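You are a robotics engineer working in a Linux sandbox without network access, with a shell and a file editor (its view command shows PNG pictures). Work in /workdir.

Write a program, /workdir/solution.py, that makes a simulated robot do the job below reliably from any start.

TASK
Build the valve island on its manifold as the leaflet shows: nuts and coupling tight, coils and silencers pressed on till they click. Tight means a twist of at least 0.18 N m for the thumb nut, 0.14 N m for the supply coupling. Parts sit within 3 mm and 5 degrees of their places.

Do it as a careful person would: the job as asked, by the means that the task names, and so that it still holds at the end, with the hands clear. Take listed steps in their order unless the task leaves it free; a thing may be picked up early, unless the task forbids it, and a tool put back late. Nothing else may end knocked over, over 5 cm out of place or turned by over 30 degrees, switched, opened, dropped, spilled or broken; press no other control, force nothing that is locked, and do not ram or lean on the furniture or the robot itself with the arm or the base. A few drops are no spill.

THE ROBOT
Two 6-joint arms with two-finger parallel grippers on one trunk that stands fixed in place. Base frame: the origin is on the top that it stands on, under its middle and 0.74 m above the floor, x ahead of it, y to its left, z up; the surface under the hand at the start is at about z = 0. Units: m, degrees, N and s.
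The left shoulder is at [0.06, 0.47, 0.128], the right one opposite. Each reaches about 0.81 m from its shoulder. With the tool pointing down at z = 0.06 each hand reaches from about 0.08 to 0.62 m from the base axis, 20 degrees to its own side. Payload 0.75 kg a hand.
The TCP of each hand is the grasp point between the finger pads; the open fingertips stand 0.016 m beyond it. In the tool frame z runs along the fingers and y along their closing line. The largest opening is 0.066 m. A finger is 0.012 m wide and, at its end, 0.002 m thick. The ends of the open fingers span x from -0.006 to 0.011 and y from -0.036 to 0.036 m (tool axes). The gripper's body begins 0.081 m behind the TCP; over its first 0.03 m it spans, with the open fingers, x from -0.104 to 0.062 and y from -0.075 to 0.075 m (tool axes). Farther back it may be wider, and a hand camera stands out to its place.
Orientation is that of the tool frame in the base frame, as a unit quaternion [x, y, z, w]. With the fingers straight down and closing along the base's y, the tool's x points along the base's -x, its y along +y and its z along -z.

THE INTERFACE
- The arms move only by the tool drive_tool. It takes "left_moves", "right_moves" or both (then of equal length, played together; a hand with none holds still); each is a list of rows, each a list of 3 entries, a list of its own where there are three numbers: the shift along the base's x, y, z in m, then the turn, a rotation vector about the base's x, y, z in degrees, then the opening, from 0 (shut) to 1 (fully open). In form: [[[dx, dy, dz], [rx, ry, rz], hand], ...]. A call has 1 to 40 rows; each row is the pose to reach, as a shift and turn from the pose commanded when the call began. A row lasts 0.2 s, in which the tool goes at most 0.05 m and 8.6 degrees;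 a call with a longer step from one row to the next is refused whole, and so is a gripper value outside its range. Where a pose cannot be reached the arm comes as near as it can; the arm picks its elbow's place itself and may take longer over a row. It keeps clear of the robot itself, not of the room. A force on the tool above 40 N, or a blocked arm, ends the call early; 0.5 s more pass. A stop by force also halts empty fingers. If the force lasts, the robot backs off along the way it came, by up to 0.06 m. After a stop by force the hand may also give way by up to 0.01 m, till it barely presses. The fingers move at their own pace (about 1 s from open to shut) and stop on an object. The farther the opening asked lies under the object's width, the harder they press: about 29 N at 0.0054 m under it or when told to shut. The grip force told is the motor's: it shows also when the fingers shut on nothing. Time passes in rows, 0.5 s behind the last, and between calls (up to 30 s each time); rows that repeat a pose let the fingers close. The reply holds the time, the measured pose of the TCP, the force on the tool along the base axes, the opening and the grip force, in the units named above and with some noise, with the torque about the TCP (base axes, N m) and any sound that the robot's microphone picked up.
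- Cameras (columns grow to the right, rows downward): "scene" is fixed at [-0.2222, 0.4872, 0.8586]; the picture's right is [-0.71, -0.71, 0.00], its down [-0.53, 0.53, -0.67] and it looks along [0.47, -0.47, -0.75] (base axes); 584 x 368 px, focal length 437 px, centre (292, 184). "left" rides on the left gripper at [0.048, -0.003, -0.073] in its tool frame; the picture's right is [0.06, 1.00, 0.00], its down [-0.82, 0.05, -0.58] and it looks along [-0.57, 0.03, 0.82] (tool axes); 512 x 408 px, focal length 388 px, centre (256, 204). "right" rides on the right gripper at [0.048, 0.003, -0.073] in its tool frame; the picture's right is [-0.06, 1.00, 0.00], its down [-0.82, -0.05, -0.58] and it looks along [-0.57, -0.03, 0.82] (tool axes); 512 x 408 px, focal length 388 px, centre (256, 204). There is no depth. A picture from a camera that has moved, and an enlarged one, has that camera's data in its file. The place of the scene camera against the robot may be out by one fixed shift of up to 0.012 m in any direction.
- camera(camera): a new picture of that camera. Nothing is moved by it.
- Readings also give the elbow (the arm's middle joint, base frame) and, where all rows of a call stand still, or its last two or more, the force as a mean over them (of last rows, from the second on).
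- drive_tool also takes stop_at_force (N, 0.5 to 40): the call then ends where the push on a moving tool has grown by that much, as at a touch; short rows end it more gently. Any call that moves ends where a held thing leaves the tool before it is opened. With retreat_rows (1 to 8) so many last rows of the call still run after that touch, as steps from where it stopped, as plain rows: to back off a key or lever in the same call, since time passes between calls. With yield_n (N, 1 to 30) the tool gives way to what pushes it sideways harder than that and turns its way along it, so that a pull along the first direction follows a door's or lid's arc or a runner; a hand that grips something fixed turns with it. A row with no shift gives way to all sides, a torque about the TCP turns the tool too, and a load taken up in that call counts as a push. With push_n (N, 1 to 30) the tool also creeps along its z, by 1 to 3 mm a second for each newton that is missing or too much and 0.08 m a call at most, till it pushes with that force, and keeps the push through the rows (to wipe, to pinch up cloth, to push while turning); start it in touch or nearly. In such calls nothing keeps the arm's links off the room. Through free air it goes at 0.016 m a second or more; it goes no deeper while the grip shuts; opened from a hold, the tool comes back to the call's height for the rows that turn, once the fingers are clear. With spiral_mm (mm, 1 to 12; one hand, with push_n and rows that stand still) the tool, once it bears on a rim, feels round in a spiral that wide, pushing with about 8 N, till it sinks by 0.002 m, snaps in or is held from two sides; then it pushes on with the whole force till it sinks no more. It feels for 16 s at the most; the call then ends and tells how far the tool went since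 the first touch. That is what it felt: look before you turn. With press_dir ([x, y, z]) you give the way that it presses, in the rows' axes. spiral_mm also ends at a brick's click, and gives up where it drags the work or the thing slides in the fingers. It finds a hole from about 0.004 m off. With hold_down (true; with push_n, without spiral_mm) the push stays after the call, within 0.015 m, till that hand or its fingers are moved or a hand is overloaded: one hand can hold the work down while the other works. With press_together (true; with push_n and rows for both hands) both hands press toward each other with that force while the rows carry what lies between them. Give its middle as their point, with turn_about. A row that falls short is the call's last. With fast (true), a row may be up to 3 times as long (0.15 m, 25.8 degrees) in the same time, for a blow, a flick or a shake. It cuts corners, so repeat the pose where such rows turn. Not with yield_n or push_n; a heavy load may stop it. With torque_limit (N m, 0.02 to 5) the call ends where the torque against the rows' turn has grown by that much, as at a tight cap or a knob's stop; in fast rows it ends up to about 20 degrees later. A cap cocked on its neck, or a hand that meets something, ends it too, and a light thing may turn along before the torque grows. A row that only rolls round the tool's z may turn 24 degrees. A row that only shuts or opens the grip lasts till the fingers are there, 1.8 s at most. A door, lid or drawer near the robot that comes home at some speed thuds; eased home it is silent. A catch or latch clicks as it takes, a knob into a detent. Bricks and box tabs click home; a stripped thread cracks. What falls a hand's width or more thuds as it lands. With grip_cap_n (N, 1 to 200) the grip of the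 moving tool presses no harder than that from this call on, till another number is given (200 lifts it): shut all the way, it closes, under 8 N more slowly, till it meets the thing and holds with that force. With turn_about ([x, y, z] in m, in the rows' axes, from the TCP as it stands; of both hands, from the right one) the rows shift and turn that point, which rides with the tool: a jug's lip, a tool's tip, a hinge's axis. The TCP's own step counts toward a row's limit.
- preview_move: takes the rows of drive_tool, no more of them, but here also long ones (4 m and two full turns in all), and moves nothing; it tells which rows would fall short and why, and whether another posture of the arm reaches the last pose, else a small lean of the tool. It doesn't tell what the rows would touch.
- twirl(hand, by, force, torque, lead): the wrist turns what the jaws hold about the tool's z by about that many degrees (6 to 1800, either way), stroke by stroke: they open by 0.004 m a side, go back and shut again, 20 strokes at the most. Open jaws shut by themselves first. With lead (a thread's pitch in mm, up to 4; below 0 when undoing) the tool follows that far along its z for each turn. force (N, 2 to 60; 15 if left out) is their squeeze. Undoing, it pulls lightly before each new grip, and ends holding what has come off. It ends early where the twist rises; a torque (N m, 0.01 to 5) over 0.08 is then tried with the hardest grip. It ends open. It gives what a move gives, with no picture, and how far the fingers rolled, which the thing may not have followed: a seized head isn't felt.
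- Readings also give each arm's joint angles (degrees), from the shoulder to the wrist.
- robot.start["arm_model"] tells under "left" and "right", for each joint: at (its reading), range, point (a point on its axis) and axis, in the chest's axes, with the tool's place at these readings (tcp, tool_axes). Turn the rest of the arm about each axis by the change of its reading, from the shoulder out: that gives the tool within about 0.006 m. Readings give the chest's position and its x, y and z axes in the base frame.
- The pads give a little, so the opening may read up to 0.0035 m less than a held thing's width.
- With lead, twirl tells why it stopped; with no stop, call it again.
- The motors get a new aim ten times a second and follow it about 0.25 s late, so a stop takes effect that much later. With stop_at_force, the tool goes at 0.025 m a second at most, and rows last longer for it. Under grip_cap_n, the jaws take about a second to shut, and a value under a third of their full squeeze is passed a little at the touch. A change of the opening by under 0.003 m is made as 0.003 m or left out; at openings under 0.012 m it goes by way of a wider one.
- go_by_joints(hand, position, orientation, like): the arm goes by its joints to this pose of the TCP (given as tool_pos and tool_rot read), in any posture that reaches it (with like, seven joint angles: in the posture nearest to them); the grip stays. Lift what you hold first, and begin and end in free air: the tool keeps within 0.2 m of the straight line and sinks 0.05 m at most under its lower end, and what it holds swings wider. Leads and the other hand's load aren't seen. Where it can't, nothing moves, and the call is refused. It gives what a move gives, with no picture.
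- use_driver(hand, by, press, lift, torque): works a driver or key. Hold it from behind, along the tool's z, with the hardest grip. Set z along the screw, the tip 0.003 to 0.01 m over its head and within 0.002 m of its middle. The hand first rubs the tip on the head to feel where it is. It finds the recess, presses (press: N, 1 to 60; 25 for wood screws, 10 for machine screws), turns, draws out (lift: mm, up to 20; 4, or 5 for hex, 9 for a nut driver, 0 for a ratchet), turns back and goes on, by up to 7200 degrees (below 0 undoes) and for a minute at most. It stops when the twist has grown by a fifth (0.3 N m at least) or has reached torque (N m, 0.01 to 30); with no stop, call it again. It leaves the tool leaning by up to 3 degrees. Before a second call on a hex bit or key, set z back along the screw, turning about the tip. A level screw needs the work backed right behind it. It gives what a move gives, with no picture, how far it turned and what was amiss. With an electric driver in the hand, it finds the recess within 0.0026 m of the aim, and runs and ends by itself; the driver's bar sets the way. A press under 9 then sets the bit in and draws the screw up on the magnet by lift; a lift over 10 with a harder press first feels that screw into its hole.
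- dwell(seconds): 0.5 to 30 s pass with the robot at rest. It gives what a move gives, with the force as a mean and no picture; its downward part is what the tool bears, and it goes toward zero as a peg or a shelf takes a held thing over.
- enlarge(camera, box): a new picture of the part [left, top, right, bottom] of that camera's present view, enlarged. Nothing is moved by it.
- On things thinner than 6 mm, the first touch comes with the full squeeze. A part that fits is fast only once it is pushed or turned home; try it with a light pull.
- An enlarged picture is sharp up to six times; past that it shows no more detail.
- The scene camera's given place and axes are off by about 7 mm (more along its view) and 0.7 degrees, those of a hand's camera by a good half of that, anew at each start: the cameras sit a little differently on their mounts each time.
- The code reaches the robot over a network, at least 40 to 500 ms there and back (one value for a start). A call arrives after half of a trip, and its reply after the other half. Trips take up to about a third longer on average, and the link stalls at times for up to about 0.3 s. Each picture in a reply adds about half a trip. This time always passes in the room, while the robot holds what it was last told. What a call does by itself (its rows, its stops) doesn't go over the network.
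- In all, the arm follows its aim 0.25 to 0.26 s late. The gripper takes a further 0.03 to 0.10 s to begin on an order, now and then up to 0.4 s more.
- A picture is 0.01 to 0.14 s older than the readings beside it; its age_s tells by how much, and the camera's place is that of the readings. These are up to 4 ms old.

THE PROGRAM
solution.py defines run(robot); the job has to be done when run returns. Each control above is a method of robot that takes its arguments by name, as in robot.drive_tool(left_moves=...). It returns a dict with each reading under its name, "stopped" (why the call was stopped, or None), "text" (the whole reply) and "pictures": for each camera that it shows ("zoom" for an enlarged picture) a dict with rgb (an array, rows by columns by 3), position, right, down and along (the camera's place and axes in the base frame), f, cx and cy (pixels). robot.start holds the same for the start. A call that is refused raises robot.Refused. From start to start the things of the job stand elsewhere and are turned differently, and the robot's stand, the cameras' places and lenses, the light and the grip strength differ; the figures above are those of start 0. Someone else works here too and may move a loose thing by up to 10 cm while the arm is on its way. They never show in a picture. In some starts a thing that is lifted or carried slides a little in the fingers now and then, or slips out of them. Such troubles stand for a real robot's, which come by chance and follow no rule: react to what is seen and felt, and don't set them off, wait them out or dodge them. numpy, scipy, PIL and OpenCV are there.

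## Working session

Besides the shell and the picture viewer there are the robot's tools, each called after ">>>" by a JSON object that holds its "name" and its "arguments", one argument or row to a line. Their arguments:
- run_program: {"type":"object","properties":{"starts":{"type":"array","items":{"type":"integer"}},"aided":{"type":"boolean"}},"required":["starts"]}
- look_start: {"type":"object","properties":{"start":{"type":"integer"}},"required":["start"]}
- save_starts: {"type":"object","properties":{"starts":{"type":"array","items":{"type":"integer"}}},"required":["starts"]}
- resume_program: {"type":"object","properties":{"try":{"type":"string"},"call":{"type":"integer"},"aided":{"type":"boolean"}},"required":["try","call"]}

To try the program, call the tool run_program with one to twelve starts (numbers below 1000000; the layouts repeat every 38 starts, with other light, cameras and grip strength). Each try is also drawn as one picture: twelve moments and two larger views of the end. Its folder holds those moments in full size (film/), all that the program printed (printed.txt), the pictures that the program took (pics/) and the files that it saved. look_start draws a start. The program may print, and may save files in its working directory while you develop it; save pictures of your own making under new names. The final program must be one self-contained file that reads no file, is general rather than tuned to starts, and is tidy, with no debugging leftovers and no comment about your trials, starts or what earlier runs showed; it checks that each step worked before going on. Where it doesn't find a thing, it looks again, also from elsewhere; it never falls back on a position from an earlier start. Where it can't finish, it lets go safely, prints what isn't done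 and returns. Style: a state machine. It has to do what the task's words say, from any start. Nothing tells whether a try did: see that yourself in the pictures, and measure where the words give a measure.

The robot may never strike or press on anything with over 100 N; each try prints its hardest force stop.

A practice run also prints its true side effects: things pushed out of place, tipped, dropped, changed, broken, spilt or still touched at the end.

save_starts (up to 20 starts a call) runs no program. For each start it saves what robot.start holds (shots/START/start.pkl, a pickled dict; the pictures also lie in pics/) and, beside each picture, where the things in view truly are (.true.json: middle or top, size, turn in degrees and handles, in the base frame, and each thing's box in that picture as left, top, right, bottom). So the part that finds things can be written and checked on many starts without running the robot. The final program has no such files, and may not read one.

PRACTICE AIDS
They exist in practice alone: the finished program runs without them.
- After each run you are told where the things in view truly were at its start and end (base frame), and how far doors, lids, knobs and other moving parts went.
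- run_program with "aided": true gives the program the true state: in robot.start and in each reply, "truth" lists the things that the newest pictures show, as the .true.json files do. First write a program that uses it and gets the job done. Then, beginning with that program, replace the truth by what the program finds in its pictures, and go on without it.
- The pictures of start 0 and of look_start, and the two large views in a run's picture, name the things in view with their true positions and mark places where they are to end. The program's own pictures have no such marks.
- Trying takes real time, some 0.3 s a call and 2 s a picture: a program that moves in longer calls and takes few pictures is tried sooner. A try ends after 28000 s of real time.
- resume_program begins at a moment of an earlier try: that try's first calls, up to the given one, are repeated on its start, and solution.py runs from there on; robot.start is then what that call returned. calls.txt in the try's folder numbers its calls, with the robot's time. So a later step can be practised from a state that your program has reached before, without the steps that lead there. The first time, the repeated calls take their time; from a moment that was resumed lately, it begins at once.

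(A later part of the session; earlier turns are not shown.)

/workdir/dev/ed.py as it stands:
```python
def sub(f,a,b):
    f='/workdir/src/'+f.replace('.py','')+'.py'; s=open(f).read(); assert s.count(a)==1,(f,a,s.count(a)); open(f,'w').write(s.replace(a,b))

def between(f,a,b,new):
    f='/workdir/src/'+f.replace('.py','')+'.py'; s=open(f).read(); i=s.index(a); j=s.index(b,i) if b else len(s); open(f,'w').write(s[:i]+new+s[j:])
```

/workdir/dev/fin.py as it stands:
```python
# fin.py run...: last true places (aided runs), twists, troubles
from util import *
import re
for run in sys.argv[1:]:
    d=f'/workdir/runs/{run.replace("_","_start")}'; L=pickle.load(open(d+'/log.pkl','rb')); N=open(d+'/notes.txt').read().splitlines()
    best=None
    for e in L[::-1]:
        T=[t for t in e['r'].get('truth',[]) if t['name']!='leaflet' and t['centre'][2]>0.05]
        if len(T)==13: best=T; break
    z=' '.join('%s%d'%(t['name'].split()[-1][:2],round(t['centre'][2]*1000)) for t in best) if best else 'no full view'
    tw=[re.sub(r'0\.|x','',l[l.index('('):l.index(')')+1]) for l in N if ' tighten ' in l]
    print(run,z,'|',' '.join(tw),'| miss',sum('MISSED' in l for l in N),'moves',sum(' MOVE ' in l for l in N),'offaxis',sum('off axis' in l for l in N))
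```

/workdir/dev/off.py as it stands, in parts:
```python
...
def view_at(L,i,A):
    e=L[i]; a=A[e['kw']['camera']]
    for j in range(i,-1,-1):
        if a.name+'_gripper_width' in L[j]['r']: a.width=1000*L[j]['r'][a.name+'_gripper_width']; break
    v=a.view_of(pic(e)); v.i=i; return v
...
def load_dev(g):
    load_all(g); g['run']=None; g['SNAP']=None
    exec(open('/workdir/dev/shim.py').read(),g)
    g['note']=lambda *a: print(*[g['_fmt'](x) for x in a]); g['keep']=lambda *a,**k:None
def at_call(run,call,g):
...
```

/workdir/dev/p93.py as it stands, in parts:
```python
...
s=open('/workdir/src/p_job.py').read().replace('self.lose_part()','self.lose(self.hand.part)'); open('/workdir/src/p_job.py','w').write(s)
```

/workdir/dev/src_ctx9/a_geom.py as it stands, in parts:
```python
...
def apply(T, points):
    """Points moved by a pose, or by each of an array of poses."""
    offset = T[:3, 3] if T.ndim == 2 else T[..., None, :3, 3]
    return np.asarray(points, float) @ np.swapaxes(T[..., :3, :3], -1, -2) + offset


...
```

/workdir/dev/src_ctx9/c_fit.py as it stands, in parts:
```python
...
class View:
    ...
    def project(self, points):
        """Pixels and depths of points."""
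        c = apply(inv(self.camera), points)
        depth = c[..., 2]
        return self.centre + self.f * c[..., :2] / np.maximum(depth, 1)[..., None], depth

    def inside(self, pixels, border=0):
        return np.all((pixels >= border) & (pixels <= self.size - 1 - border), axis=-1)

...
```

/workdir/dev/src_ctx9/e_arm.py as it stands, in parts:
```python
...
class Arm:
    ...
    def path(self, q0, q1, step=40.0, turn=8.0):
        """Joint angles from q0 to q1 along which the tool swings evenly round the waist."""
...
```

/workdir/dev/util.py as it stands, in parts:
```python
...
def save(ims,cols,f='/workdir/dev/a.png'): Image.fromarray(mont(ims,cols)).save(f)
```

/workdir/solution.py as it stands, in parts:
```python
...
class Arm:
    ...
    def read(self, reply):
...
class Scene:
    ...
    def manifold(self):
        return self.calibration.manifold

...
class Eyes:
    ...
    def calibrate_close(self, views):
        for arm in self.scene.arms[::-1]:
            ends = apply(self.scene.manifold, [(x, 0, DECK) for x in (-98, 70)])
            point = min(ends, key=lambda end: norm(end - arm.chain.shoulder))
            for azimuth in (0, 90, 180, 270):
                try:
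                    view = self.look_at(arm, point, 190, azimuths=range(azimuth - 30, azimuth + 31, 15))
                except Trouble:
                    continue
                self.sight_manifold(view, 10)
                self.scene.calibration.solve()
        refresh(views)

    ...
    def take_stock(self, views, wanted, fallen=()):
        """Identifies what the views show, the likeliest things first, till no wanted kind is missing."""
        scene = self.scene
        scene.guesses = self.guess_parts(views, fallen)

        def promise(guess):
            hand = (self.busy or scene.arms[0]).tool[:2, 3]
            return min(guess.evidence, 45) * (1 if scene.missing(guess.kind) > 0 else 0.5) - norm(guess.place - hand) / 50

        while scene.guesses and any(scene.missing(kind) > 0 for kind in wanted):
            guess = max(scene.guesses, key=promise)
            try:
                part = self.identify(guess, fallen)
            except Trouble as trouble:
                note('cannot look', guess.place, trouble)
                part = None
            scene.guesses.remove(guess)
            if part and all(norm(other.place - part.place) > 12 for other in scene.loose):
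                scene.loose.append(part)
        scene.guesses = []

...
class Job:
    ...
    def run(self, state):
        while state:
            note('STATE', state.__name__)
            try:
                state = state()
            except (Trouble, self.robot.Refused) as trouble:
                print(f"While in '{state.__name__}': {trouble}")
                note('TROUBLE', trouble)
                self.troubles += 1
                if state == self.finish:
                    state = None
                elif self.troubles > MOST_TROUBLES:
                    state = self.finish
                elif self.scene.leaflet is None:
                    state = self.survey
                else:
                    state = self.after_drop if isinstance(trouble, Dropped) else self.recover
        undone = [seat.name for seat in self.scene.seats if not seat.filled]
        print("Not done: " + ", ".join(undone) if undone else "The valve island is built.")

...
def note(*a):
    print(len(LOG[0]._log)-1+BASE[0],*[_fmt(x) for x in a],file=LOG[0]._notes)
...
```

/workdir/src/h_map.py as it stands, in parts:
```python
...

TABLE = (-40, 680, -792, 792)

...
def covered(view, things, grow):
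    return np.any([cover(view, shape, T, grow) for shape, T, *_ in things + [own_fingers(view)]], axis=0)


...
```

View /workdir/dev/a.png

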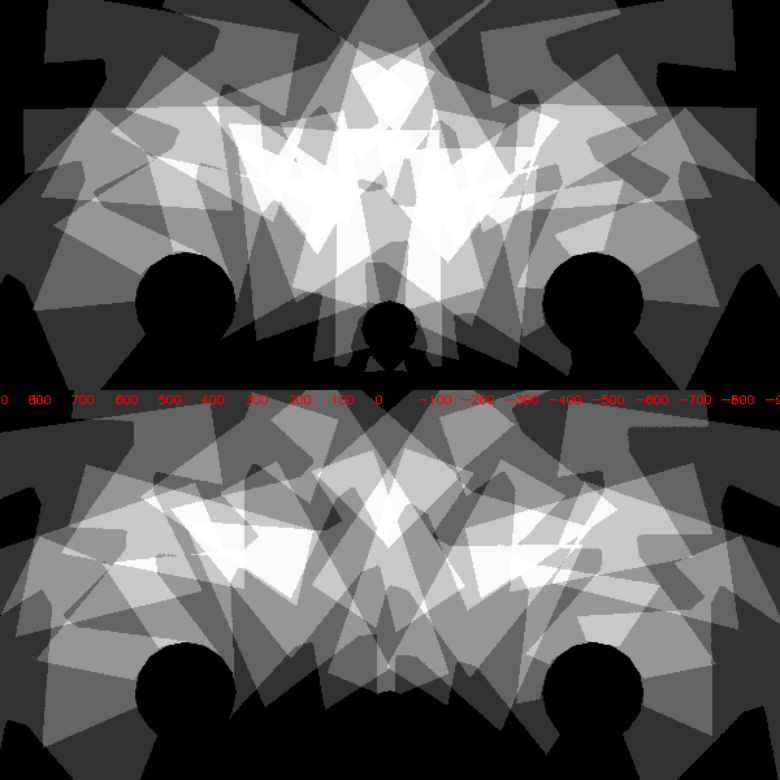

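```bash
cd /workdir; sed -i 's/^TABLE = (-40, 680, -792, 792)/TABLE = (-68, 680, -792, 792)/' src/h_map.py; cat src/a_geom.py src/b_shape.py src/c_fit.py src/d_chain.py src/g_calib.py
```

```text
from functools import lru_cache

import cv2
import numpy as np
from scipy.ndimage import maximum_filter, median_filter
from scipy.optimize import least_squares
from scipy.spatial.transform import Rotation

# ---------------------------------------------------------------------------------------------
# Poses: 4 x 4 matrices. All lengths are in mm, all angles in degrees.
# ---------------------------------------------------------------------------------------------

X, Y, Z = np.eye(3)
RAD = np.pi / 180


def pose(place=(0, 0, 0), turn=(0, 0, 0)):
    """A pose from a place and a rotation vector (or a rotation matrix)."""
    T = np.eye(4)
    turn = np.asarray(turn, float)
    T[:3, :3] = turn if turn.ndim == 2 else cv2.Rodrigues(turn * RAD)[0]
    T[:3, 3] = place
    return T


def shift(x=0.0, y=0.0, z=0.0):
    return pose((x, y, z))


def spin(axis, angle):
    return pose(turn=np.asarray(axis) * angle)


def inv(T):
    return pose(-T[:3, :3].T @ T[:3, 3], T[:3, :3].T)


def apply(T, points):
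    """Points moved by a pose, or by each of an array of poses."""
    offset = T[:3, 3] if T.ndim == 2 else T[..., None, :3, 3]
    return np.asarray(points, float) @ np.swapaxes(T[..., :3, :3], -1, -2) + offset


def turn_of(T):
    return Rotation.from_matrix(T[:3, :3]).as_rotvec(degrees=True)


def twist_of(T):
    return np.r_[T[:3, 3], turn_of(T)]


def from_twist(v):
    return pose(v[:3], v[3:6])


def heading(T, axis=0):
    return np.degrees(np.arctan2(T[1, axis], T[0, axis]))


def wrap(angle, period=360):
    return (angle + period / 2) % period - period / 2


def ramp(value, zero, one):
    return np.clip((value - zero) / (one - zero), 0, 1)


def norm(v):
    return float(np.linalg.norm(v))


def unit(v):
    return v / (np.linalg.norm(v, axis=-1, keepdims=True) + 1e-12)


def angle_between(a, b):
    return float(np.degrees(np.arccos(np.clip(unit(a) @ unit(b), -1, 1))))


def adjoint(T):
    """Turns a twist in T's own frame into the same motion's twist in the outer frame."""
    R = T[:3, :3]
    return np.block([[R, np.cross(T[:3, 3], R.T).T * RAD], [np.zeros((3, 3)), R]])


# ---------------------------------------------------------------------------------------------
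# Shapes: points along the edges of a thing, and convex hulls that hide what is behind them.
# ---------------------------------------------------------------------------------------------

# A surface's look: weights of R, G and B that are higher on it than beside it; and whether
# that sign can be trusted (mirroring metal may be lighter or darker than what is around it).
LOOKS = {
    "black": (-0.33, -0.34, -0.33, 1),
    "white": (0.33, 0.34, 0.33, 1),
    "brass": (0.25, 0.0, -0.95, 1),
    "amber": (0.7, 0.0, -0.7, 1),
    "bore": (-0.7, -0.3, 0.0, 1),
    "blue": (-0.8, -0.2, 0.5, 1),
    "red": (0.6, -0.8, 0.0, 1),
    "metal": (0.33, 0.34, 0.33, 0),
}


def circle(radius, sides=32, phase=0.0):
    a = np.arange(sides) * 2 * np.pi / sides + phase * RAD
    return radius * np.c_[np.cos(a), np.sin(a)]


def rounded(x0, x1, y0, y1, radius=0.0):
    """Outline of a rectangle, counter-clockwise, with rounded corners."""
    corners = [(x1 - radius, y1 - radius), (x0 + radius, y1 - radius),
               (x0 + radius, y0 + radius), (x1 - radius, y0 + radius)]
    if not radius:
        return np.array(corners, float)
    a = np.linspace(0, np.pi / 2, 6)
    return np.vstack([c + radius * np.c_[np.cos(a + k * np.pi / 2), np.sin(a + k * np.pi / 2)]
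                      for k, c in enumerate(corners)])


class Shape:
    """Edge points, each with its tangent, its two faces' normals, its outward way and its look."""

    FIELDS = ("point", "tangent", "face_a", "face_b", "out", "look", "length", "rim", "crease")

    def __init__(self, spacing=1.0):
        self.spacing = spacing
        self.rows = []
        self.spots = []
        self.hulls = []

    def edge(self, p, q, face_a, face_b, out, look, rim, crease):
        if rim or crease:
            count = self.pieces(norm(q - p))
            for s in (np.arange(count) + 0.5) / count:
                self.rows.append((p + s * (q - p), unit(q - p), face_a, face_b, out, LOOKS[look],
                                  norm(q - p) / count, rim, crease))

    def pieces(self, length):
        return max(1, round(length / self.spacing))

    def loft(self, rings, look, at=np.eye(4), rim=1.0, crease=0.3, foot=1.0):
        """A solid through rings of (outline, height). The weights tell how well its edges show:
        rim against the background, crease between two of its faces, foot for its lowest ring."""
        V = np.array([apply(at, np.c_[outline, np.full(len(outline), z)]) for outline, z in rings])
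        nxt = np.roll(V, -1, axis=1)
        up = at[:3, 2]
        N = unit(np.cross(nxt[1:] - V[:-1], V[1:] - nxt[:-1]))
        caps = np.broadcast_to(up, (1,) + N.shape[1:])
        bands = np.concatenate([-caps, N, caps])
        for k in range(len(V)):
            for i in range(V.shape[1]):
                pairs = [(V[k, i], nxt[k, i], bands[k, i], bands[k + 1, i], foot if k == 0 else 1)]
                if k < len(N):
                    pairs.append((V[k, i], V[k + 1, i], N[k, i - 1], N[k, i], 1))
                for p, q, a, b, weight in pairs:
                    self.edge(p, q, a, b, unit(a + b), look, rim * weight, crease * weight * (a @ b < 0.87))
        for k in range(len(N)):
            if rings[k + 1][1] > rings[k][1]:
                normals = np.vstack([N[k], -up, up])
                self.hull(normals, np.vstack([V[k], V[k + 1]]))
        layers = np.concatenate([V[:1].mean(1, keepdims=True) + 0 * V[:1], V, V[-1:].mean(1, keepdims=True) + 0 * V[:1]])
        for low, high, normals in zip(layers, layers[1:], bands):
            for a, b, c, d, normal in zip(low, np.roll(low, -1, 0), high, np.roll(high, -1, 0), normals):
                self.face(a, b, c, d, normal, look)
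        return self

    def face(self, a, b, c, d, normal, look):
        """Spots on the face between the edges a-b and c-d, each with the area it stands for."""
        across, along = (int(max(norm(p), norm(q)) / (5 * self.spacing)) + 1 for p, q in ((b - a, d - c), (c - a, d - b)))
        for s in (np.arange(across) + 0.5) / across:
            for t in (np.arange(along) + 0.5) / along:
                low, high = a + s * (b - a), c + s * (d - c)
                area = norm(np.cross((1 - t) * (b - a) + t * (d - c), high - low)) / (across * along)
                self.spots.append((*(low + t * (high - low)), *normal, area, list(LOOKS).index(look)))

    def hull(self, normals, corners):
        middle = (corners.max(0) + corners.min(0)) / 2
        self.hulls.append((normals, (corners @ normals.T).max(0), middle,
                           np.linalg.norm(corners - middle, axis=1).max(), corners))

    def prism(self, outline, z0, z1, look, **options):
        return self.loft([(outline, z0), (outline, z1)], look, **options)

    def lathe(self, profile, look, sides=24, **options):
        return self.loft([(circle(r, sides), z) for r, z in profile], look, **options)

    def patch(self, outline, z, look, at=np.eye(4), weight=1.0):
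        """A hole or mark on a face that looks along z."""
        V = apply(at, np.c_[outline, np.full(len(outline), z)])
        up = at[:3, 2]
        for p, q in zip(V, np.roll(V, -1, axis=0)):
            self.edge(p, q, up, up, unit(np.cross(q - p, up)), look, 0, weight)
        return self

    def band(self, outline, z, look, at=np.eye(4), weight=1.0):
        """The line round a solid below which it has this look."""
        V = apply(at, np.c_[outline, np.full(len(outline), z)])
        up = at[:3, 2]
        for p, q in zip(V, np.roll(V, -1, axis=0)):
            side = unit(np.cross(q - p, up))
            self.edge(p, q, side, side, up, look, 0, weight)
        return self

    def done(self):
        for name, column in zip(self.FIELDS, zip(*self.rows)):
            setattr(self, name, np.array(column, float))
        self.corners = np.vstack([h[4] for h in self.hulls])
        self.middle = (self.corners.max(0) + self.corners.min(0)) / 2
        self.radius = np.linalg.norm(self.corners - self.middle, axis=1).max()
        self.spots = np.array(self.spots)
        points = np.vstack([self.corners, self.point, self.spots[:, :3]])
        self.probes = points[np.unique(np.round(points / (3 * self.spacing)), axis=0, return_index=True)[1]]
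        return self

    def hides(self, eye, points, margin):
        """Which points (in the shape's frame) the shape, grown by margin, hides from the eye."""
        hidden = np.zeros(len(points), bool)
        rays = points - eye
        ways = unit(rays)
        for normals, offsets, middle, radius, _ in self.hulls:
            to = middle - eye
            near = np.flatnonzero((to @ to - (ways @ to) ** 2 < (radius + abs(margin)) ** 2) & ~hidden)
            if len(near):
                rate = rays[near] @ normals.T
                rate[np.abs(rate) < 1e-9] = 1e-9
                t = (offsets + margin - normals @ eye) / rate
                enter = np.where(rate < 0, t, 0).max(1)
                leave = np.where(rate > 0, t, 1).min(1)
                hidden[near] = np.maximum(enter, 0) < np.minimum(leave, 1)
        return hidden


def joined(pieces):
    """One shape out of (shape, pose) pieces."""
    whole = Shape()
    for shape, T in pieces:
        R = T[:3, :3].T
        whole.rows += zip(apply(T, shape.point), shape.tangent @ R, shape.face_a @ R, shape.face_b @ R, shape.out @ R,
                          shape.look, shape.length, shape.rim, shape.crease)
        whole.spots += list(np.c_[apply(T, shape.spots[:, :3]), shape.spots[:, 3:6] @ R, shape.spots[:, 6:]])
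        for normals, _, _, _, corners in shape.hulls:
            whole.hull(normals @ R, apply(T, corners))
    return whole.done()


# ---------------------------------------------------------------------------------------------
# Pictures, and fitting a shape's pose to the edges in them.
# ---------------------------------------------------------------------------------------------

class View:
    """A picture with its camera's pose (x right, y down, z along) in some frame."""

    def __init__(self, picture, camera):
        self.rgb = np.asarray(picture["rgb"])
        self.f = float(picture["f"])
        self.centre = np.array([picture["cx"], picture["cy"]], float) - 0.5
        self.size = np.array(self.rgb.shape[1::-1])
        self.camera = camera
        level = np.percentile(self.rgb[::4, ::4].mean(2), 70)
        self.gain = float(120 / np.clip(level, 60, 160))

    @lru_cache(maxsize=20)
    def blurred(self, sigma):
        return cv2.GaussianBlur(self.rgb.astype(np.float32) * self.gain, (0, 0), sigma)

    def project(self, points):
        """Pixels and depths of points."""
        c = apply(inv(self.camera), points)
        depth = c[..., 2]
        return self.centre + self.f * c[..., :2] / np.maximum(depth, 1)[..., None], depth

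    def inside(self, pixels, border=0):
        return np.all((pixels >= border) & (pixels <= self.size - 1 - border), axis=-1)

    def rays(self, pixels):
        d = (np.asarray(pixels, float) - self.centre) / self.f
        return np.concatenate([d, np.ones_like(d[..., :1])], -1) @ self.camera[:3, :3].T

    def on_level(self, pixels, z):
        """Where the rays through these pixels meet the level z."""
        d = self.rays(pixels)
        eye = self.camera[:3, 3]
        return eye + d * ((z - eye[2]) / np.minimum(d[..., 2], -1e-3))[..., None]

    def sample(self, pixels, sigma):
        flat = pixels.astype(np.float32).reshape(len(pixels), -1, 2)
        values = cv2.remap(self.blurred(sigma), flat, None, cv2.INTER_LINEAR, borderMode=cv2.BORDER_REPLICATE)
        return values.reshape(pixels.shape[:-1] + (3,))


class Contour:
    """The edge points of a shape at a pose that a view should show."""

    def __init__(self, shape, T, view, blockers=(), most=700):
        eye = apply(inv(T), view.camera[:3, 3])
        to_eye = unit(eye - shape.point)
        a, b = (np.einsum("ij,ij->i", to_eye, n) for n in (shape.face_a, shape.face_b))
        is_rim = (a > 0) != (b > 0)
        weight = np.where(is_rim, shape.rim, shape.crease * (np.minimum(a, b) > 0.1))
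        index = np.flatnonzero(weight > 0)
        pixels, depth = view.project(apply(T, shape.point[index]))
        index = index[view.inside(pixels, 3) & (depth > 20)]
        index = index[~shape.hides(eye, shape.point[index], -0.12)]
        for other, other_pose, margin in blockers:
            back = inv(other_pose)
            index = index[~other.hides(apply(back, view.camera[:3, 3]), apply(back @ T, shape.point[index]), margin)]
        thinning = max(1.0, len(index) / most)
        index = index[(np.arange(0, len(index) - 0.5, thinning)).astype(int)]
        self.index, self.view = index, view
        self.point = shape.point[index]
        self.pixels, depth = view.project(apply(T, self.point))
        along = (view.project(apply(T, self.point + 0.1 * shape.tangent[index]))[0] - self.pixels) / 0.1
        out = view.project(apply(T, self.point + 0.1 * shape.out[index]))[0] - self.pixels
        self.along = unit(along)
        self.normal = self.along[:, ::-1] * [1, -1]
        self.normal *= np.where(np.einsum("ij,ij->i", self.normal, out) < 0, -1, 1)[:, None]
        self.scale = view.f / depth
        # How many independent pieces of edge each point stands for.
        self.weight = weight[index] * np.minimum(shape.length[index] * thinning * np.linalg.norm(along, axis=1) / 5, 1.5)
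        self.look = shape.look[index].copy()
        plain = ~is_rim[index] & (np.einsum("ij,ij->i", shape.face_a[index], shape.face_b[index]) < 0.99)
        self.look[plain] = LOOKS["metal"]

    def response(self, pixels, sigma):
        """How much like its edge the picture is (0 to 1) at pixels, an array (point, place, 2)."""
        step = self.normal[:, None] * sigma
        drop = self.view.sample(pixels - step, sigma) - self.view.sample(pixels + step, sigma)
        value = np.einsum("ijk,ik->ij", drop, self.look[:, :3])
        value = np.where(self.look[:, 3:] > 0, np.maximum(value, 0), np.abs(value))
        return value / (value + 14)

    def peaks(self, reach, count=3):
        """The strongest edges within reach (mm) along each normal: offsets (pixels) and strengths."""
        span = float(np.clip(reach * np.median(self.scale), 2.5, 60))
        sigma = 1.0 if span < 12 else 1.6 if span < 30 else 2.5
        s = np.arange(-span - sigma, span + 1.01 * sigma, sigma / 2)
        line = self.pixels[:, None] + s[:, None] * self.normal[:, None]
        r = self.response(line, sigma)
        raw = r / (1 - r)
        left, mid, right = raw[:, :-2], raw[:, 1:-1], raw[:, 2:]
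        strength = np.where((mid > left) & (mid >= right), r[:, 1:-1], 0)
        fine = (right - left) / (2 * np.maximum(2 * mid - left - right, 1e-6))
        offsets = s[1:-1] + np.clip(fine, -0.5, 0.5) * sigma / 2
        best = np.argsort(-strength, axis=1)[:, :count]
        return np.take_along_axis(offsets, best, 1), np.take_along_axis(strength, best, 1)

    def jacobian(self, T):
        """Pixels along the normals for a twist of the shape in its own frame."""
        to_camera = inv(self.view.camera) @ T
        c = apply(to_camera, self.point)
        across = np.einsum("ij,ij->i", self.normal, c[:, :2]) / c[:, 2]
        g = (np.c_[self.normal, -across] * (self.view.f / c[:, 2:])) @ to_camera[:3, :3]
        return np.c_[g, np.cross(self.point, g) * RAD]

    def moved(self, T):
        return np.einsum("ij,ij->i", self.view.project(apply(T, self.point))[0] - self.pixels, self.normal)


def match(offsets, strengths, at, width):
    """Each point's likely edge and how sure that is, when it now lies at `at` along its normal."""
    gap = offsets - at[:, None]
    w = strengths ** 2 * np.exp(-0.5 * (gap / width[:, None]) ** 2)
    total = w.sum(1)
    return (w * gap).sum(1) / (total + 1e-9), total / (total + 0.06)


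class Fit:
    """A fitted pose, its information matrix (for twists in its own frame) and the share of its
    edges that the pictures bear out."""

    def __init__(self, T, information, quality, amount):
        self.T, self.information, self.quality, self.amount = T, information, quality, amount


def belief(spread):
    """The information matrix for these standard deviations of a twist."""
    return np.diag(1 / np.asarray(spread, float) ** 2)


def fit(shape, T, views, prior, blockers=(), reaches=(2.5, 1.2, 0.6), start=None):
    """Moves the shape onto the edges in the views. T is expected, with the information `prior`."""
    expected = T
    T = T if start is None else start
    result = Fit(T, np.zeros((6, 6)), 0.0, 0.0)
    for reach in reaches:
        contours = [c for c in (Contour(shape, T, view, blockers) for view in views) if len(c.index) > 3]
        if not contours:
            break
        edges = [c.peaks(reach) for c in contours]
        for narrowing in (0.6, 0.45, 0.33, 0.25, 0.25):
            H, g, found, total = np.zeros((6, 6)), np.zeros(6), 0.0, 0.0
            for c, (offsets, strengths) in zip(contours, edges):
                width = np.maximum(narrowing * reach * c.scale, 0.8)
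                gap, sure = match(offsets, strengths, c.moved(T), width)
                J = c.jacobian(T)
                w = c.weight * sure / (1 + (0.12 * c.scale) ** 2)
                H += (J.T * w) @ J
                g += (J.T * w) @ gap
                found += c.weight @ sure
                total += c.weight.sum()
            T = T @ from_twist(np.linalg.solve(H + prior, g + prior @ twist_of(inv(T) @ expected)))
        result = Fit(T, H, found / total, found)
    return result


def search(shape, T, view, blockers, span, step):
    """Slides the shape across the view, keeping its height: the best pose, and how well it shows."""
    c = Contour(shape, T, view, blockers, most=200)
    if len(c.index) < 10:
        return T, 0.0
    scale = np.median(c.scale)
    offsets = np.arange(-span, span + step / 2, step) * scale
    shifts = np.array(np.meshgrid(offsets, offsets)).reshape(2, -1).T
    response = c.response(c.pixels[:, None] + shifts, max(1.0, round(1.2 * step * scale) / 2))
    scores = (c.weight * np.where(c.look[:, 3] > 0, 1, 0.5)) @ (response - 0.2)
    middle = apply(T, c.point.mean(0))
    place = view.on_level(view.project(middle)[0] + shifts[np.argmax(scores)], middle[2])
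    return pose(place - middle) @ T, scores.max()


# ---------------------------------------------------------------------------------------------
# The arm's chain: waist, shoulder, elbow, forearm roll, wrist pitch, wrist roll.
# ---------------------------------------------------------------------------------------------

JOINTS = [0, 1, 3, 4, 5, 6]


def about(axis, angle):
    """Rotation matrices about a coordinate axis (0, 1, 2) for an array of angles."""
    c, s = np.cos(np.multiply(angle, RAD)), np.sin(np.multiply(angle, RAD))
    R = np.zeros(np.shape(angle) + (3, 3))
    i, j = (axis + 1) % 3, (axis + 2) % 3
    R[..., axis, axis] = 1
    R[..., i, i], R[..., i, j], R[..., j, i], R[..., j, j] = c, -s, s, c
    return R


class Chain:
    """Forward and inverse kinematics for arrays of joint angles, measured from the arm model."""

    def __init__(self, model, chest):
        at = np.array(model["at"])[JOINTS]
        point = (np.array(model["point"])[JOINTS] + chest) * 1000
        self.range = np.array(model["range"])[JOINTS]
        self.range[4, 0] = 10    # the wrist stays bent down, clear of its straight posture
        self.hand = np.sign(model["axis"][0][2])
        self.shoulder = point[1]
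        self.upper = norm(point[2] - point[1])
        self.fore = norm(point[4] - point[2])
        self.tool = norm((np.array(model["tcp"]) + chest) * 1000 - point[4])
        out, _, up = (point[2] - point[1]) @ about(2, self.hand * at[0])
        self.crank = np.degrees(np.arctan2(out, up)) - at[1]

    def links(self, q):
        """The elbow's and the wrist's places, the forearm's axes and the tool's pose."""
        q = np.asarray(q, float)
        waist = about(2, self.hand * q[..., 0])
        elbow = self.shoulder + self.upper * (waist @ about(1, q[..., 1] + self.crank))[..., 2]
        fore = waist @ about(1, q[..., 1] + q[..., 2]) @ about(2, self.hand * q[..., 3])
        wrist = elbow + self.fore * fore[..., 2]
        T = np.zeros(q.shape[:-1] + (4, 4))
        T[..., :3, :3] = fore @ about(1, q[..., 4]) @ about(2, self.hand * q[..., 5])
        T[..., :3, 3] = wrist + self.tool * T[..., :3, 2]
        T[..., 3, 3] = 1
        return elbow, wrist, fore, T

    def forward(self, q):
        return self.links(q)[3]

    def inverse(self, T):
        """Joint angles with the elbow up and the wrist bent down; out of reach the elbow is NaN."""
        v = T[..., :3, 3] - self.tool * T[..., :3, 2] - self.shoulder
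        waist = np.degrees(np.arctan2(v[..., 1], v[..., 0]))
        reach = np.linalg.norm(v, axis=-1)
        cosine = (reach ** 2 - self.upper ** 2 - self.fore ** 2) / (2 * self.upper * self.fore)
        bend = np.arccos(np.clip(cosine, -1, 1))
        lean = np.arccos(v[..., 2] / reach) - np.arctan2(self.fore * np.sin(bend), self.upper + self.fore * np.cos(bend))
        shoulder = np.degrees(lean) - self.crank
        elbow = np.degrees(bend) + self.crank
        R = np.swapaxes(about(2, waist) @ about(1, shoulder + elbow), -1, -2) @ T[..., :3, :3]
        roll = np.degrees(np.arctan2(R[..., 1, 2], R[..., 0, 2]))
        pitch = np.degrees(np.arccos(np.clip(R[..., 2, 2], -1, 1)))
        twist = np.degrees(np.arctan2(R[..., 2, 1], -R[..., 2, 0]))
        elbow = np.where(cosine > 1, np.nan, elbow)
        return np.stack([self.hand * waist, shoulder, elbow, self.hand * roll, pitch, self.hand * twist], -1)

    def spare_reach(self, T):
        return self.upper + self.fore - np.linalg.norm(T[..., :3, 3] - self.tool * T[..., :3, 2] - self.shoulder, axis=-1)

    def jacobian(self, q):
        """The tool's shift and turn (base axes) for a degree of each joint."""
        T = self.forward(np.vstack([q, q + 0.01 * np.eye(6)]))
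        turns = Rotation.from_matrix(T[1:, :3, :3] @ T[0, :3, :3].T).as_rotvec(degrees=True)
        return np.c_[T[1:, :3, 3] - T[0, :3, 3], turns].T / 0.01


# ---------------------------------------------------------------------------------------------
# Calibration: the joints' offsets, the cameras' mounts and the manifold's place, from sightings
# of the fingers and of the manifold, which stands level on the table.
# ---------------------------------------------------------------------------------------------

OFFSET_SPREAD = np.array([1.5, 1.0, 1.0, 3.5, 2.5, 2.5])
MOUNT_SPREAD = np.array([4, 4, 4, 0.4, 0.4, 0.4])


def whitener(information, floor):
    """Scales a twist's error to unit spread, given that no fit is better than `floor`."""
    covariance = np.linalg.inv(information + 1e-6 * np.eye(6)) + np.diag(np.square(floor))
    return np.linalg.cholesky(np.linalg.inv(covariance)).T


def place_on_table(x, y, angle):
    return shift(x, y) @ spin(Z, angle)


class Calibration:
    def __init__(self, arms):
        self.arms = arms
        self.manifold = None
        self.finger_sightings = {}
        self.sightings = []

    def sight_fingers(self, arm, views):
        """The fingers are what stays dark in all views; their outline tells the camera's mount."""
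        lightest = np.max([cv2.GaussianBlur(view.rgb * view.gain, (0, 0), 0.8) for view in views], axis=0)
        picture = dict(rgb=np.minimum(lightest, 130), f=views[0].f, cx=views[0].centre[0] + 0.5, cy=views[0].centre[1] + 0.5)
        view = View(picture, DOWN @ arm.given_mount)
        shape, prior = fingers(round(arm.width)), belief([5, 5, 5, 0.4, 0.4, 0.4])
        starts = [search(shape, shift(z=z) @ DOWN, view, [], 12, 0.6)[0] for z in (-8, -4, 0, 4, 8)]
        best = max((fit(shape, DOWN, [view], prior, (), (3, 2, 1, 0.5), T) for T in starts), key=lambda f: f.amount)
        arm.mount = inv(best.T) @ view.camera
        self.finger_sightings[arm] = (inv(arm.mount), whitener(best.information + prior, [0.5, 0.2, 0.5, 0.3, 0.3, 0.3]))
        return best.quality

    def sight_manifold(self, view, found):
        self.sightings.append((view.arm, view.q, inv(view.camera) @ found.T,
                               whitener(found.information, [0.6, 0.6, 0.6, 0.3, 0.2, 0.15])))

    def errors(self, values):
        manifold = inv(place_on_table(*values[:3]))
        errors = []
        for arm, own in zip(self.arms, values[3:].reshape(-1, 12)):
            mount = arm.given_mount @ from_twist(own[6:])
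            seen, scale = self.finger_sightings[arm]
            errors += [own[:6] / OFFSET_SPREAD, own[6:] / MOUNT_SPREAD, scale @ twist_of(mount @ seen)]
            errors += [scale @ twist_of(manifold @ arm.chain.forward(q + own[:6]) @ mount @ seen)
                       for by, q, seen, scale in self.sightings if by is arm]
        return np.concatenate(errors)

    def solve(self):
        values = np.concatenate([[*self.manifold[:2, 3], heading(self.manifold)]] +
                                [np.r_[arm.offset, twist_of(inv(arm.given_mount) @ arm.mount)] for arm in self.arms])
        values = least_squares(self.errors, values, loss="soft_l1", f_scale=2.0, x_scale="jac", max_nfev=25).x
        self.manifold = place_on_table(*values[:3])
        for arm, own in zip(self.arms, values[3:].reshape(-1, 12)):
            arm.offset, arm.mount, arm.drift = own[:6], arm.given_mount @ from_twist(own[6:]), np.eye(4)


def refresh(views):
    """Gives earlier views the cameras' poses as they are known now."""
    for view in views:
        view.camera = view.arm.tool_at(view.q) @ view.arm.mount


def as_seen(view, T, place, turn):
    """The information on a known thing's pose, when the camera is out by about so much."""
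    A = adjoint(inv(view.camera) @ T)
    return A.T @ belief([place] * 3 + [turn] * 3) @ A


def seek_manifold(view, guesses, blockers, span):
    """The best fit of the manifold within `span` of any of the guesses."""
    tries = [search(MANIFOLD, T, view, blockers, span, max(span / 18, 0.5)) + (T,) for T in guesses]
    fits = []
    for start, _, T in sorted(tries, key=lambda item: -item[1])[:3]:
        start = search(MANIFOLD, start, view, blockers, span / 5, max(span / 40, 0.3))[0]
        reaches = [r for r in (8, 5, 3, 2, 1.2, 0.7) if r <= max(span / 4, 2)]
        fits.append(fit(MANIFOLD, T, [view], as_seen(view, T, 2 + span / 4, 0.5 + span / 16), blockers, reaches, start))
    return max(fits, key=lambda f: f.amount)
```

```bash
cd /workdir/dev; cat > leaf.py <<'E'
from off import *
load_dev(globals()); note=lambda *a:None
best={}
for d in sorted(glob.glob('/workdir/runs/0[2-4][0-9]_start*')):
    n=int(d.split('start')[-1])%38
    sn=glob.glob(d+'/snap_*')
    if not sn or not os.path.exists(d+'/log.pkl'): continue
    first=min(int(f.split('_')[-1][:-4]) for f in sn)
    if first>80: continue
    best[n]=(d,first)
print(sorted(set(range(38))-set(best)))
tiles=[]
for n,(d,first) in sorted(best.items()):
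    try:
        sc,L=at_call(os.path.basename(d).replace('_start','_'),first,globals())
        A={a.name:a for a in sc.arms}
        V=[view_at(L,i,A) for i,e in enumerate(L) if e['name']=='camera'][:16]
    except Exception as e: print(n,repr(e)[:60]); continue
    u,w=np.meshgrid(np.linspace(210,-210,252)*-1,np.linspace(1,0,178))
    P=apply(sc.leaflet,np.dstack([u,w*132,w*265]).reshape(-1,3))
    out=np.zeros((len(P),3)); got=np.zeros(len(P),bool); c=[]
    for v in V:
        px,dep=v.project(P); ok=v.inside(px)&(dep>30)
        hid=covered(v,[],3); ii=np.clip(px.round().astype(int),0,v.size-1); ok&=~hid[ii[:,1],ii[:,0]]
        c.append((ok.mean(),v,px,ok))
    for _,v,px,ok in sorted(c,key=lambda x:-x[0]):
        val=cv2.remap(v.rgb.astype(np.float32)*v.gain,px.reshape(178,252,2).astype(np.float32),None,cv2.INTER_LINEAR).reshape(-1,3)
        out[ok&~got]=val[ok&~got]; got|=ok
    t=out.reshape(178,252,3); t=(t*200/np.percentile(t[t.sum(2)>0],80,axis=0)).clip(0,255).astype(np.uint8).copy()
    cv2.putText(t,str(n),(3,14),0,.5,(255,0,255),2); tiles.append(t)
while len(tiles)%6: tiles.append(tiles[0]*0)
Image.fromarray(np.vstack([np.hstack(tiles[i:i+6]) for i in range(0,len(tiles),6)])).save('a.png')
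E
python3 leaf.py
```

```text
[15, 17]
```

View /workdir/dev/a.png

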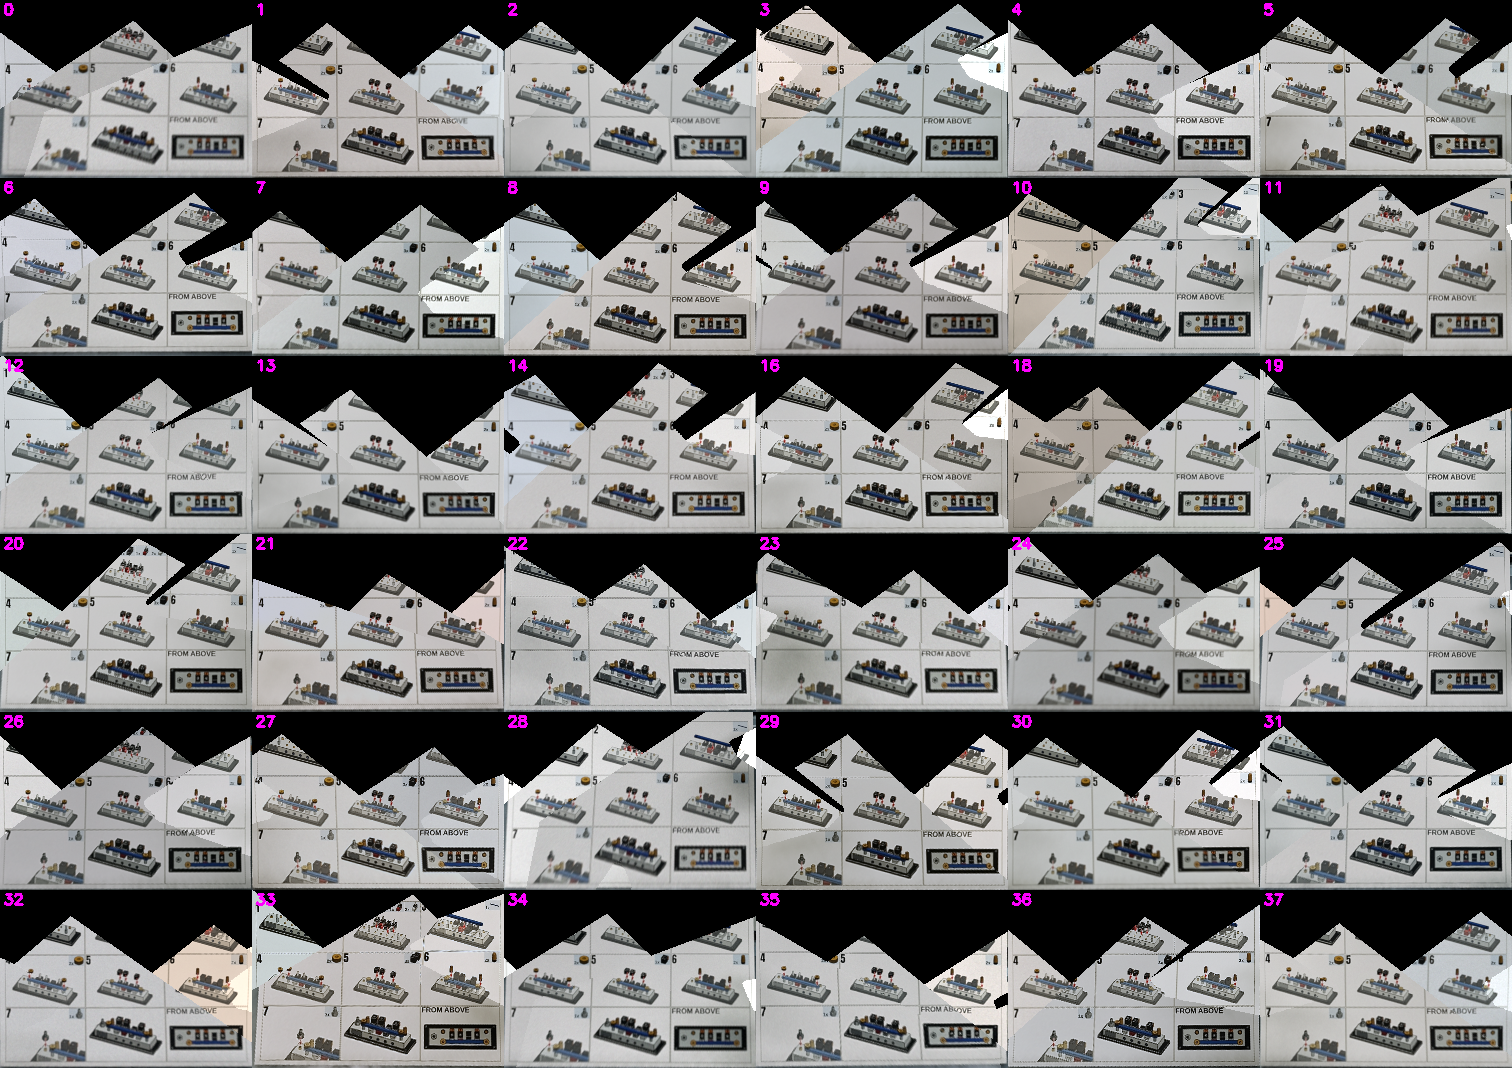

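```bash
cd /workdir/dev; python3 - <<'E'
from ed import *
sub('a_geom','from functools import lru_cache\n','''"""Builds the valve island on its manifold.

The hand cameras survey the table, and the arms are calibrated on the manifold. Then, seat by seat,
a part is found, picked up (and set down again where it needs another grip or the other arm), lined
up by sight, made fast and inspected. The state machine is the class Job, at the end of this file.
"""

from functools import lru_cache
''')
sub('p_job','''            except (Trouble, self.robot.Refused) as trouble:''','''            except (Trouble, self.robot.Refused, ValueError) as trouble:    # ValueError: a fit or a path came to nothing''')
sub('l_look','''            except Trouble as trouble:
                note('cannot look', guess.place, trouble)
''','''            except Trouble:
                note('cannot look', guess.place)
''')
sub('shim' if 0 else 'p_job',"note('TROUBLE', trouble)","note('TROUBLE', trouble, traceback.format_exc()[-900:] * isinstance(trouble, ValueError))")
E
cat > ../final.py <<'E'
"""Builds solution.py from src/ without the development calls."""
import ast,glob,sys
src=''.join(open(f).read() for f in sorted(glob.glob('/workdir/src/*.py')))
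DEV={'note','keep','snapshot','truth_note'}
lines=src.split('\n'); drop=set()
for n in ast.walk(ast.parse(src)):
    if isinstance(n,ast.Expr) and isinstance(n.value,ast.Call) and getattr(n.value.func,'id','') in DEV:
        drop|=set(range(n.lineno-1,n.end_lineno))
for i in drop:
    assert all(isinstance(s,ast.Expr) and s.value.func.id in DEV for s in ast.parse(lines[i].strip()).body),lines[i]
out='\n'.join(l for i,l in enumerate(lines) if i not in drop).rstrip('\n')+'\n'
tree=ast.parse(out)
names={n.id for n in ast.walk(tree) if isinstance(n,ast.Name) and isinstance(n.ctx,ast.Load)}|{n.attr for n in ast.walk(tree) if isinstance(n,ast.Attribute) and isinstance(n.ctx,ast.Load)}
assert not names&(DEV|{'true_part','traceback','open','pickle'}) and 'truth' not in out
for n in ast.walk(tree):
    if isinstance(n,(ast.FunctionDef,ast.ClassDef)) and n.name not in names and not n.name.startswith('__'): print('unused def',n.name)
    if isinstance(n,ast.Attribute) and isinstance(n.ctx,ast.Store) and n.attr not in names: print('unused attr',n.attr,n.lineno)
    if isinstance(n,ast.FunctionDef):
        ld={m.id for m in ast.walk(n) if isinstance(m,ast.Name) and isinstance(m.ctx,ast.Load)}
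        for m in ast.walk(n):
            if isinstance(m,ast.Name) and isinstance(m.ctx,ast.Store) and m.id not in ld and m.id!='_': print('unused local',n.name,m.id)
            if isinstance(m,ast.arg) and m.arg not in ld and m.arg!='self': print('unused arg',n.name,m.arg)
for n in tree.body:
    if isinstance(n,ast.Assign):
        for m in ast.walk(n):
            if isinstance(m,ast.Name) and isinstance(m.ctx,ast.Store) and m.id not in names: print('unused global',m.id)
open(sys.argv[1] if len(sys.argv)>1 else '/workdir/solution.py','w').write(out)
print(out.count('\n'),'lines; longest',max(map(len,out.split('\n'))),'; over 120:',sum(len(l)>120 for l in out.split('\n')))
E
python3 ../final.py /tmp/fin.py; awk 'length>130{print length": "FNR}' /tmp/fin.py | tr '\n' ' '
```

```text
unused local on_thread arm
2444 lines; longest 152 ; over 120: 54
137: 848 135: 903 150: 924 133: 1388 131: 1459 132: 1476 137: 1496 135: 1503 138: 1529 138: 1532 152: 1545 134: 1713 131: 1754 137: 1757 134: 1852 134: 1901 137: 1944 136: 1973 
```

```bash
cd /workdir; for f in src/*.py; do awk -v f=$(basename $f .py) 'length>120 && !/^ *(note|keep)\(/{print f": "$0}' $f; done
```

```text
b_shape:         layers = np.concatenate([V[:1].mean(1, keepdims=True) + 0 * V[:1], V, V[-1:].mean(1, keepdims=True) + 0 * V[:1]])
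b_shape:         across, along = (int(max(norm(p), norm(q)) / (5 * self.spacing)) + 1 for p, q in ((b - a, d - c), (c - a, d - b)))
c_fit:         self.weight = weight[index] * np.minimum(shape.length[index] * thinning * np.linalg.norm(along, axis=1) / 5, 1.5)
d_chain:         lean = np.arccos(v[..., 2] / reach) - np.arctan2(self.fore * np.sin(bend), self.upper + self.fore * np.cos(bend))
d_chain:         return self.upper + self.fore - np.linalg.norm(T[..., :3, 3] - self.tool * T[..., :3, 2] - self.shoulder, axis=-1)
e_arm:         return np.array([0.17, 1.12, 0.47, 0.19, 0.26, 0.2]) + np.multiply.outer(self.stretch(q), [0, 0.0019, 0, 0, 0, 0])
f_things:     s.lathe([(4.5, HEAD), (4.5, STEM_TOP - 3.2), (2.7, STEM_TOP)], "metal", at=shift(y=STEM_Y), foot=0, crease=0.5, rim=0.6)
f_things:     s.lathe([(5.8, 20.2), (5.8, 26), (4.5, 27), (4.5, 29), (5.8, 30), (5.8, 31), (4.5, 37)], "metal", foot=0, crease=0.2)
f_things:         s.loft([(ring(-20.2, 18.2, 4.94, 23.17), -34.8), (ring(-1.8, 8.2, -0.27, 1.03), 15.2)], "black", crease=0, foot=0)
f_things: OUTSIDE = Shape(400).prism(rounded(-1700, -700, -700, 900), 0, 0.1, "black").prism(rounded(660, 1700, -700, 900), 0, 0.1, "black").done()
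f_zkinds: TILTS = [0, 180] + [side * tilt for tilt in (15, 30, 42, 48, 54, 60, 75, 90, 105, 120, 132, 138, 150, 165) for side in (1, -1)]
f_zkinds: BODY_GRIPS = grips((0, 0, 13), Y, 54, 6, cost=0.3) + grips((0, -15, 11), Z, 22, 4, cost=2) + grips((0, -15, 13), X, 24, 5, cost=2)
f_zkinds: BAR_GRIPS = [grip for x in (-19, 19) for grip in grips((x, 0, 6), Y, 16, 3.5, tilts=[0, 180, 12, -12]) if inv(grip[0])[0, 3] > 0]
f_zkinds: BAR_GRIPS += [grip for x in (-80, -55, 55, 80) for grip in grips((x, 0, 6), Y, 16, 3.5, cost=abs(x) / 10, tilts=[0, 15, -15, 30, -30])]
f_zkinds: NUT = Kind("thumb nut", nut_shape(), NUT_GRIPS, "screw", [UPRIGHT], [INVERTED, spin(Y, 90)], period=12, tight=0.18, thread=7.4)
f_zkinds: COUPLING = Kind("supply coupling", coupling_shape(), COUPLING_GRIPS, "screw", [spin(Y, 90), UPRIGHT], [spin(Y, 107)], period=60, tight=0.14, thread=7)
g_calib:         picture = dict(rgb=np.minimum(lightest, 130), f=views[0].f, cx=views[0].centre[0] + 0.5, cy=views[0].centre[1] + 0.5)
g_calib:         self.finger_sightings[arm] = (inv(arm.mount), whitener(best.information + prior, [0.5, 0.2, 0.5, 0.3, 0.3, 0.3]))
h_map:     low, high = (np.array([from_above(view, z, 4, covered(view, stands, 4)).mean(2) for view in views]) for z in (10, DECK))
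i_parts:             "amber": warm * (2 * ramp(hue, 0.15, 0.35) * ramp(hue, 0.9, 0.72) - 0.7) - 0.7 * plain - 0.3 * (dark + light) - cool,
i_parts:         pixels, depth = self.view.project(np.c_[place + np.vstack([circle(radius, 12), circle(radius / 3, 6)]), np.full(18, 10)])
i_parts:             tries = [slid_along(kind.shape, shift(*place) @ spin(Z, angle) @ rest, colours, blockers, 18) for angle in angles]
j_plan:             self.grown[margin] = cv2.dilate(self.height, cv2.getStructuringElement(form, (2 * margin + 1,) * 2)) + margin
j_plan:     return np.where((room > 5) & (spare > SPARE_REACH), 2 * ramp(spare, 70, SPARE_REACH) ** 2 + ramp(room, 22, 5), np.inf)
j_plan:     tight = sum(0.7 * relief.touches(tips, margin) for margin in margins[1:]) + 1.0 * relief.touches(wrist, 16) + ramp(lowest, 20, 9)
j_plan:     cost = np.where((lean < 55) & (skew < most_skew), lean / 30 + ramp(lean, 50, 55) + 4 * skew + kind.grip_costs, np.inf)
j_plan:         return drawn_in(arm, shift(z=max(0, height - apply(T, np.vstack([points, WRIST.probes]))[:, 2].min())) @ T, radius)
j_plan:         return not np.any(relief.touches(apply(tools, points), margins[0]) | relief.touches(apply(tools, WRIST.probes), margins[1])
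j_plan:             stops = [raised(T, height, r) for T, r in ((arm.tool, np.inf), (arm.tool, radius), (goal, radius), (goal, np.inf))]
j_plan:             if not np.isnan(way).any() and all(k == 0 or clear(a, b, (1, 3) if k == len(way) - 2 else margins) for k, a, b in legs):
k_scene:         return np.array([manifold @ self.local @ spin(Z, angle) for angle in range(0, 360, 15 if self.kind.round else self.kind.period)])
k_scene:     seats += [Seat(f"thumb nut {k + 1}", NUT, place, STEP + BAR_HEIGHT, STUD_TOP - STEP - BAR_HEIGHT) for k, place in enumerate(STUDS)]
k_scene:         return joined([(MANIFOLD, np.eye(4))] + [(seat.kind.shape, seat.local) for seat in self.seats if seat.filled and seat is not but])
k_scene:         return robot_stands(self.arms) + [(MANIFOLD, self.manifold), (OUTSIDE, self.manifold), (LEAFLET, self.leaflet)] + self.fitted(but)
k_scene:         hidden = covered(view, [mast, (DECK_BLOCK, self.manifold), (OUTSIDE, self.manifold)] + self.fitted(), 4) | cover(view, LEAFLET, self.leaflet, 8)
l_look:         best = [view for arm in arms for view in sorted((v for v in views if v.arm is arm), key=lambda v: -shown(v, guess))[:2]]
l_look:         ways = [[seek_manifold(view, [guess @ middle @ spin(Z, end + angle) @ inv(middle) for angle in range(-12, 13, 3)],
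l_look:             other_pose = max((other.evidence for other in others if other.kind is part.kind and not other.lies_like(part)), default=0)
l_look:             return min(guess.evidence, 45) * (1 if scene.missing(guess.kind) > 0 else 0.5) - norm(guess.place - hand) / 50
l_look:         view = self.look_at(arm, apply(goal, shape.middle), 250 if seat.kind is BAR else 190, slants=(48, 38, 28), seen_from=views)
l_look:         found = fit(island, scene.manifold, [view], as_seen(view, scene.manifold, 3, 1), blockers + [(shape, goal, 3)], (5, 3, 1.5, 0.7))
l_look:         turns = {COUPLING: [spin(Z, angle) for angle in range(0, 60, 15)], BAR: [spin(Y, angle) for angle in range(-6, 7, 2)]}
l_look:         starts = [goal @ shift(z=z) @ turn for z in np.arange(0, seat.entry + 3, 3) for turn in turns.get(seat.kind, [UPRIGHT])]
m_moves:         self.cost, self.part, self.arm, self.grip, self.play, self.goal, self.relay = cost, part, arm, grip, play, goal, relay
m_moves:         picks = np.array([self.costs(self.part.T[None], play)[:, 0] + cost for play, cost in zip(PICK_PLAYS, PICK_COSTS)])
m_moves:             moves.append(Move(total.min(), self.part, self.arms[a], grip, PICK_PLAYS[picks[:, a, grip].argmin()], poses[goal], relay))
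n_hand:         rise = apply(part.T, self.kind.shape.corners)[:, 2].max() + 12 - apply(grasp, fingers(round(arm.opening)).corners)[:, 2].min()
n_hand:         free = np.isfinite(strain(arm, way_back) + crowding(arm, way_back, arm.opening, self.scene.relief(but=part))).all()
n_hand:         found = fit(self.kind.shape, part.T, [view], on_table(part.T, 1.5, 0.5), self.scene.blockers(view)[:1 if part.perched else None])
n_hand:         slid = max((fitted([4, 0.5, 4, 1, 5, 1], (5, 3) + reaches, swing) for swing in (range(-9, 10, 3) if self.kind is BAR else [0])),
n_hand:         found = max((fit(island, manifold, [view], prior, blockers, wider + (1.2, 0.6)) for wider in ((4, 2.5), (1.2,))),
o_fit:             self.measure_held(self.arm.enlarge(view, apply(self.part_pose, self.kind.shape.corners), 1.1), (1.2, 0.6, 0.35))
p_job:             except (Trouble, self.robot.Refused, ValueError) as trouble:    # ValueError: a fit or a path came to nothing
p_job:             seated = norm(error[:2]) < 2 and -3 < error[2] < (1.4 if seat.kind is NUT else 1.8) and norm(error[3:5]) < 3.5
```

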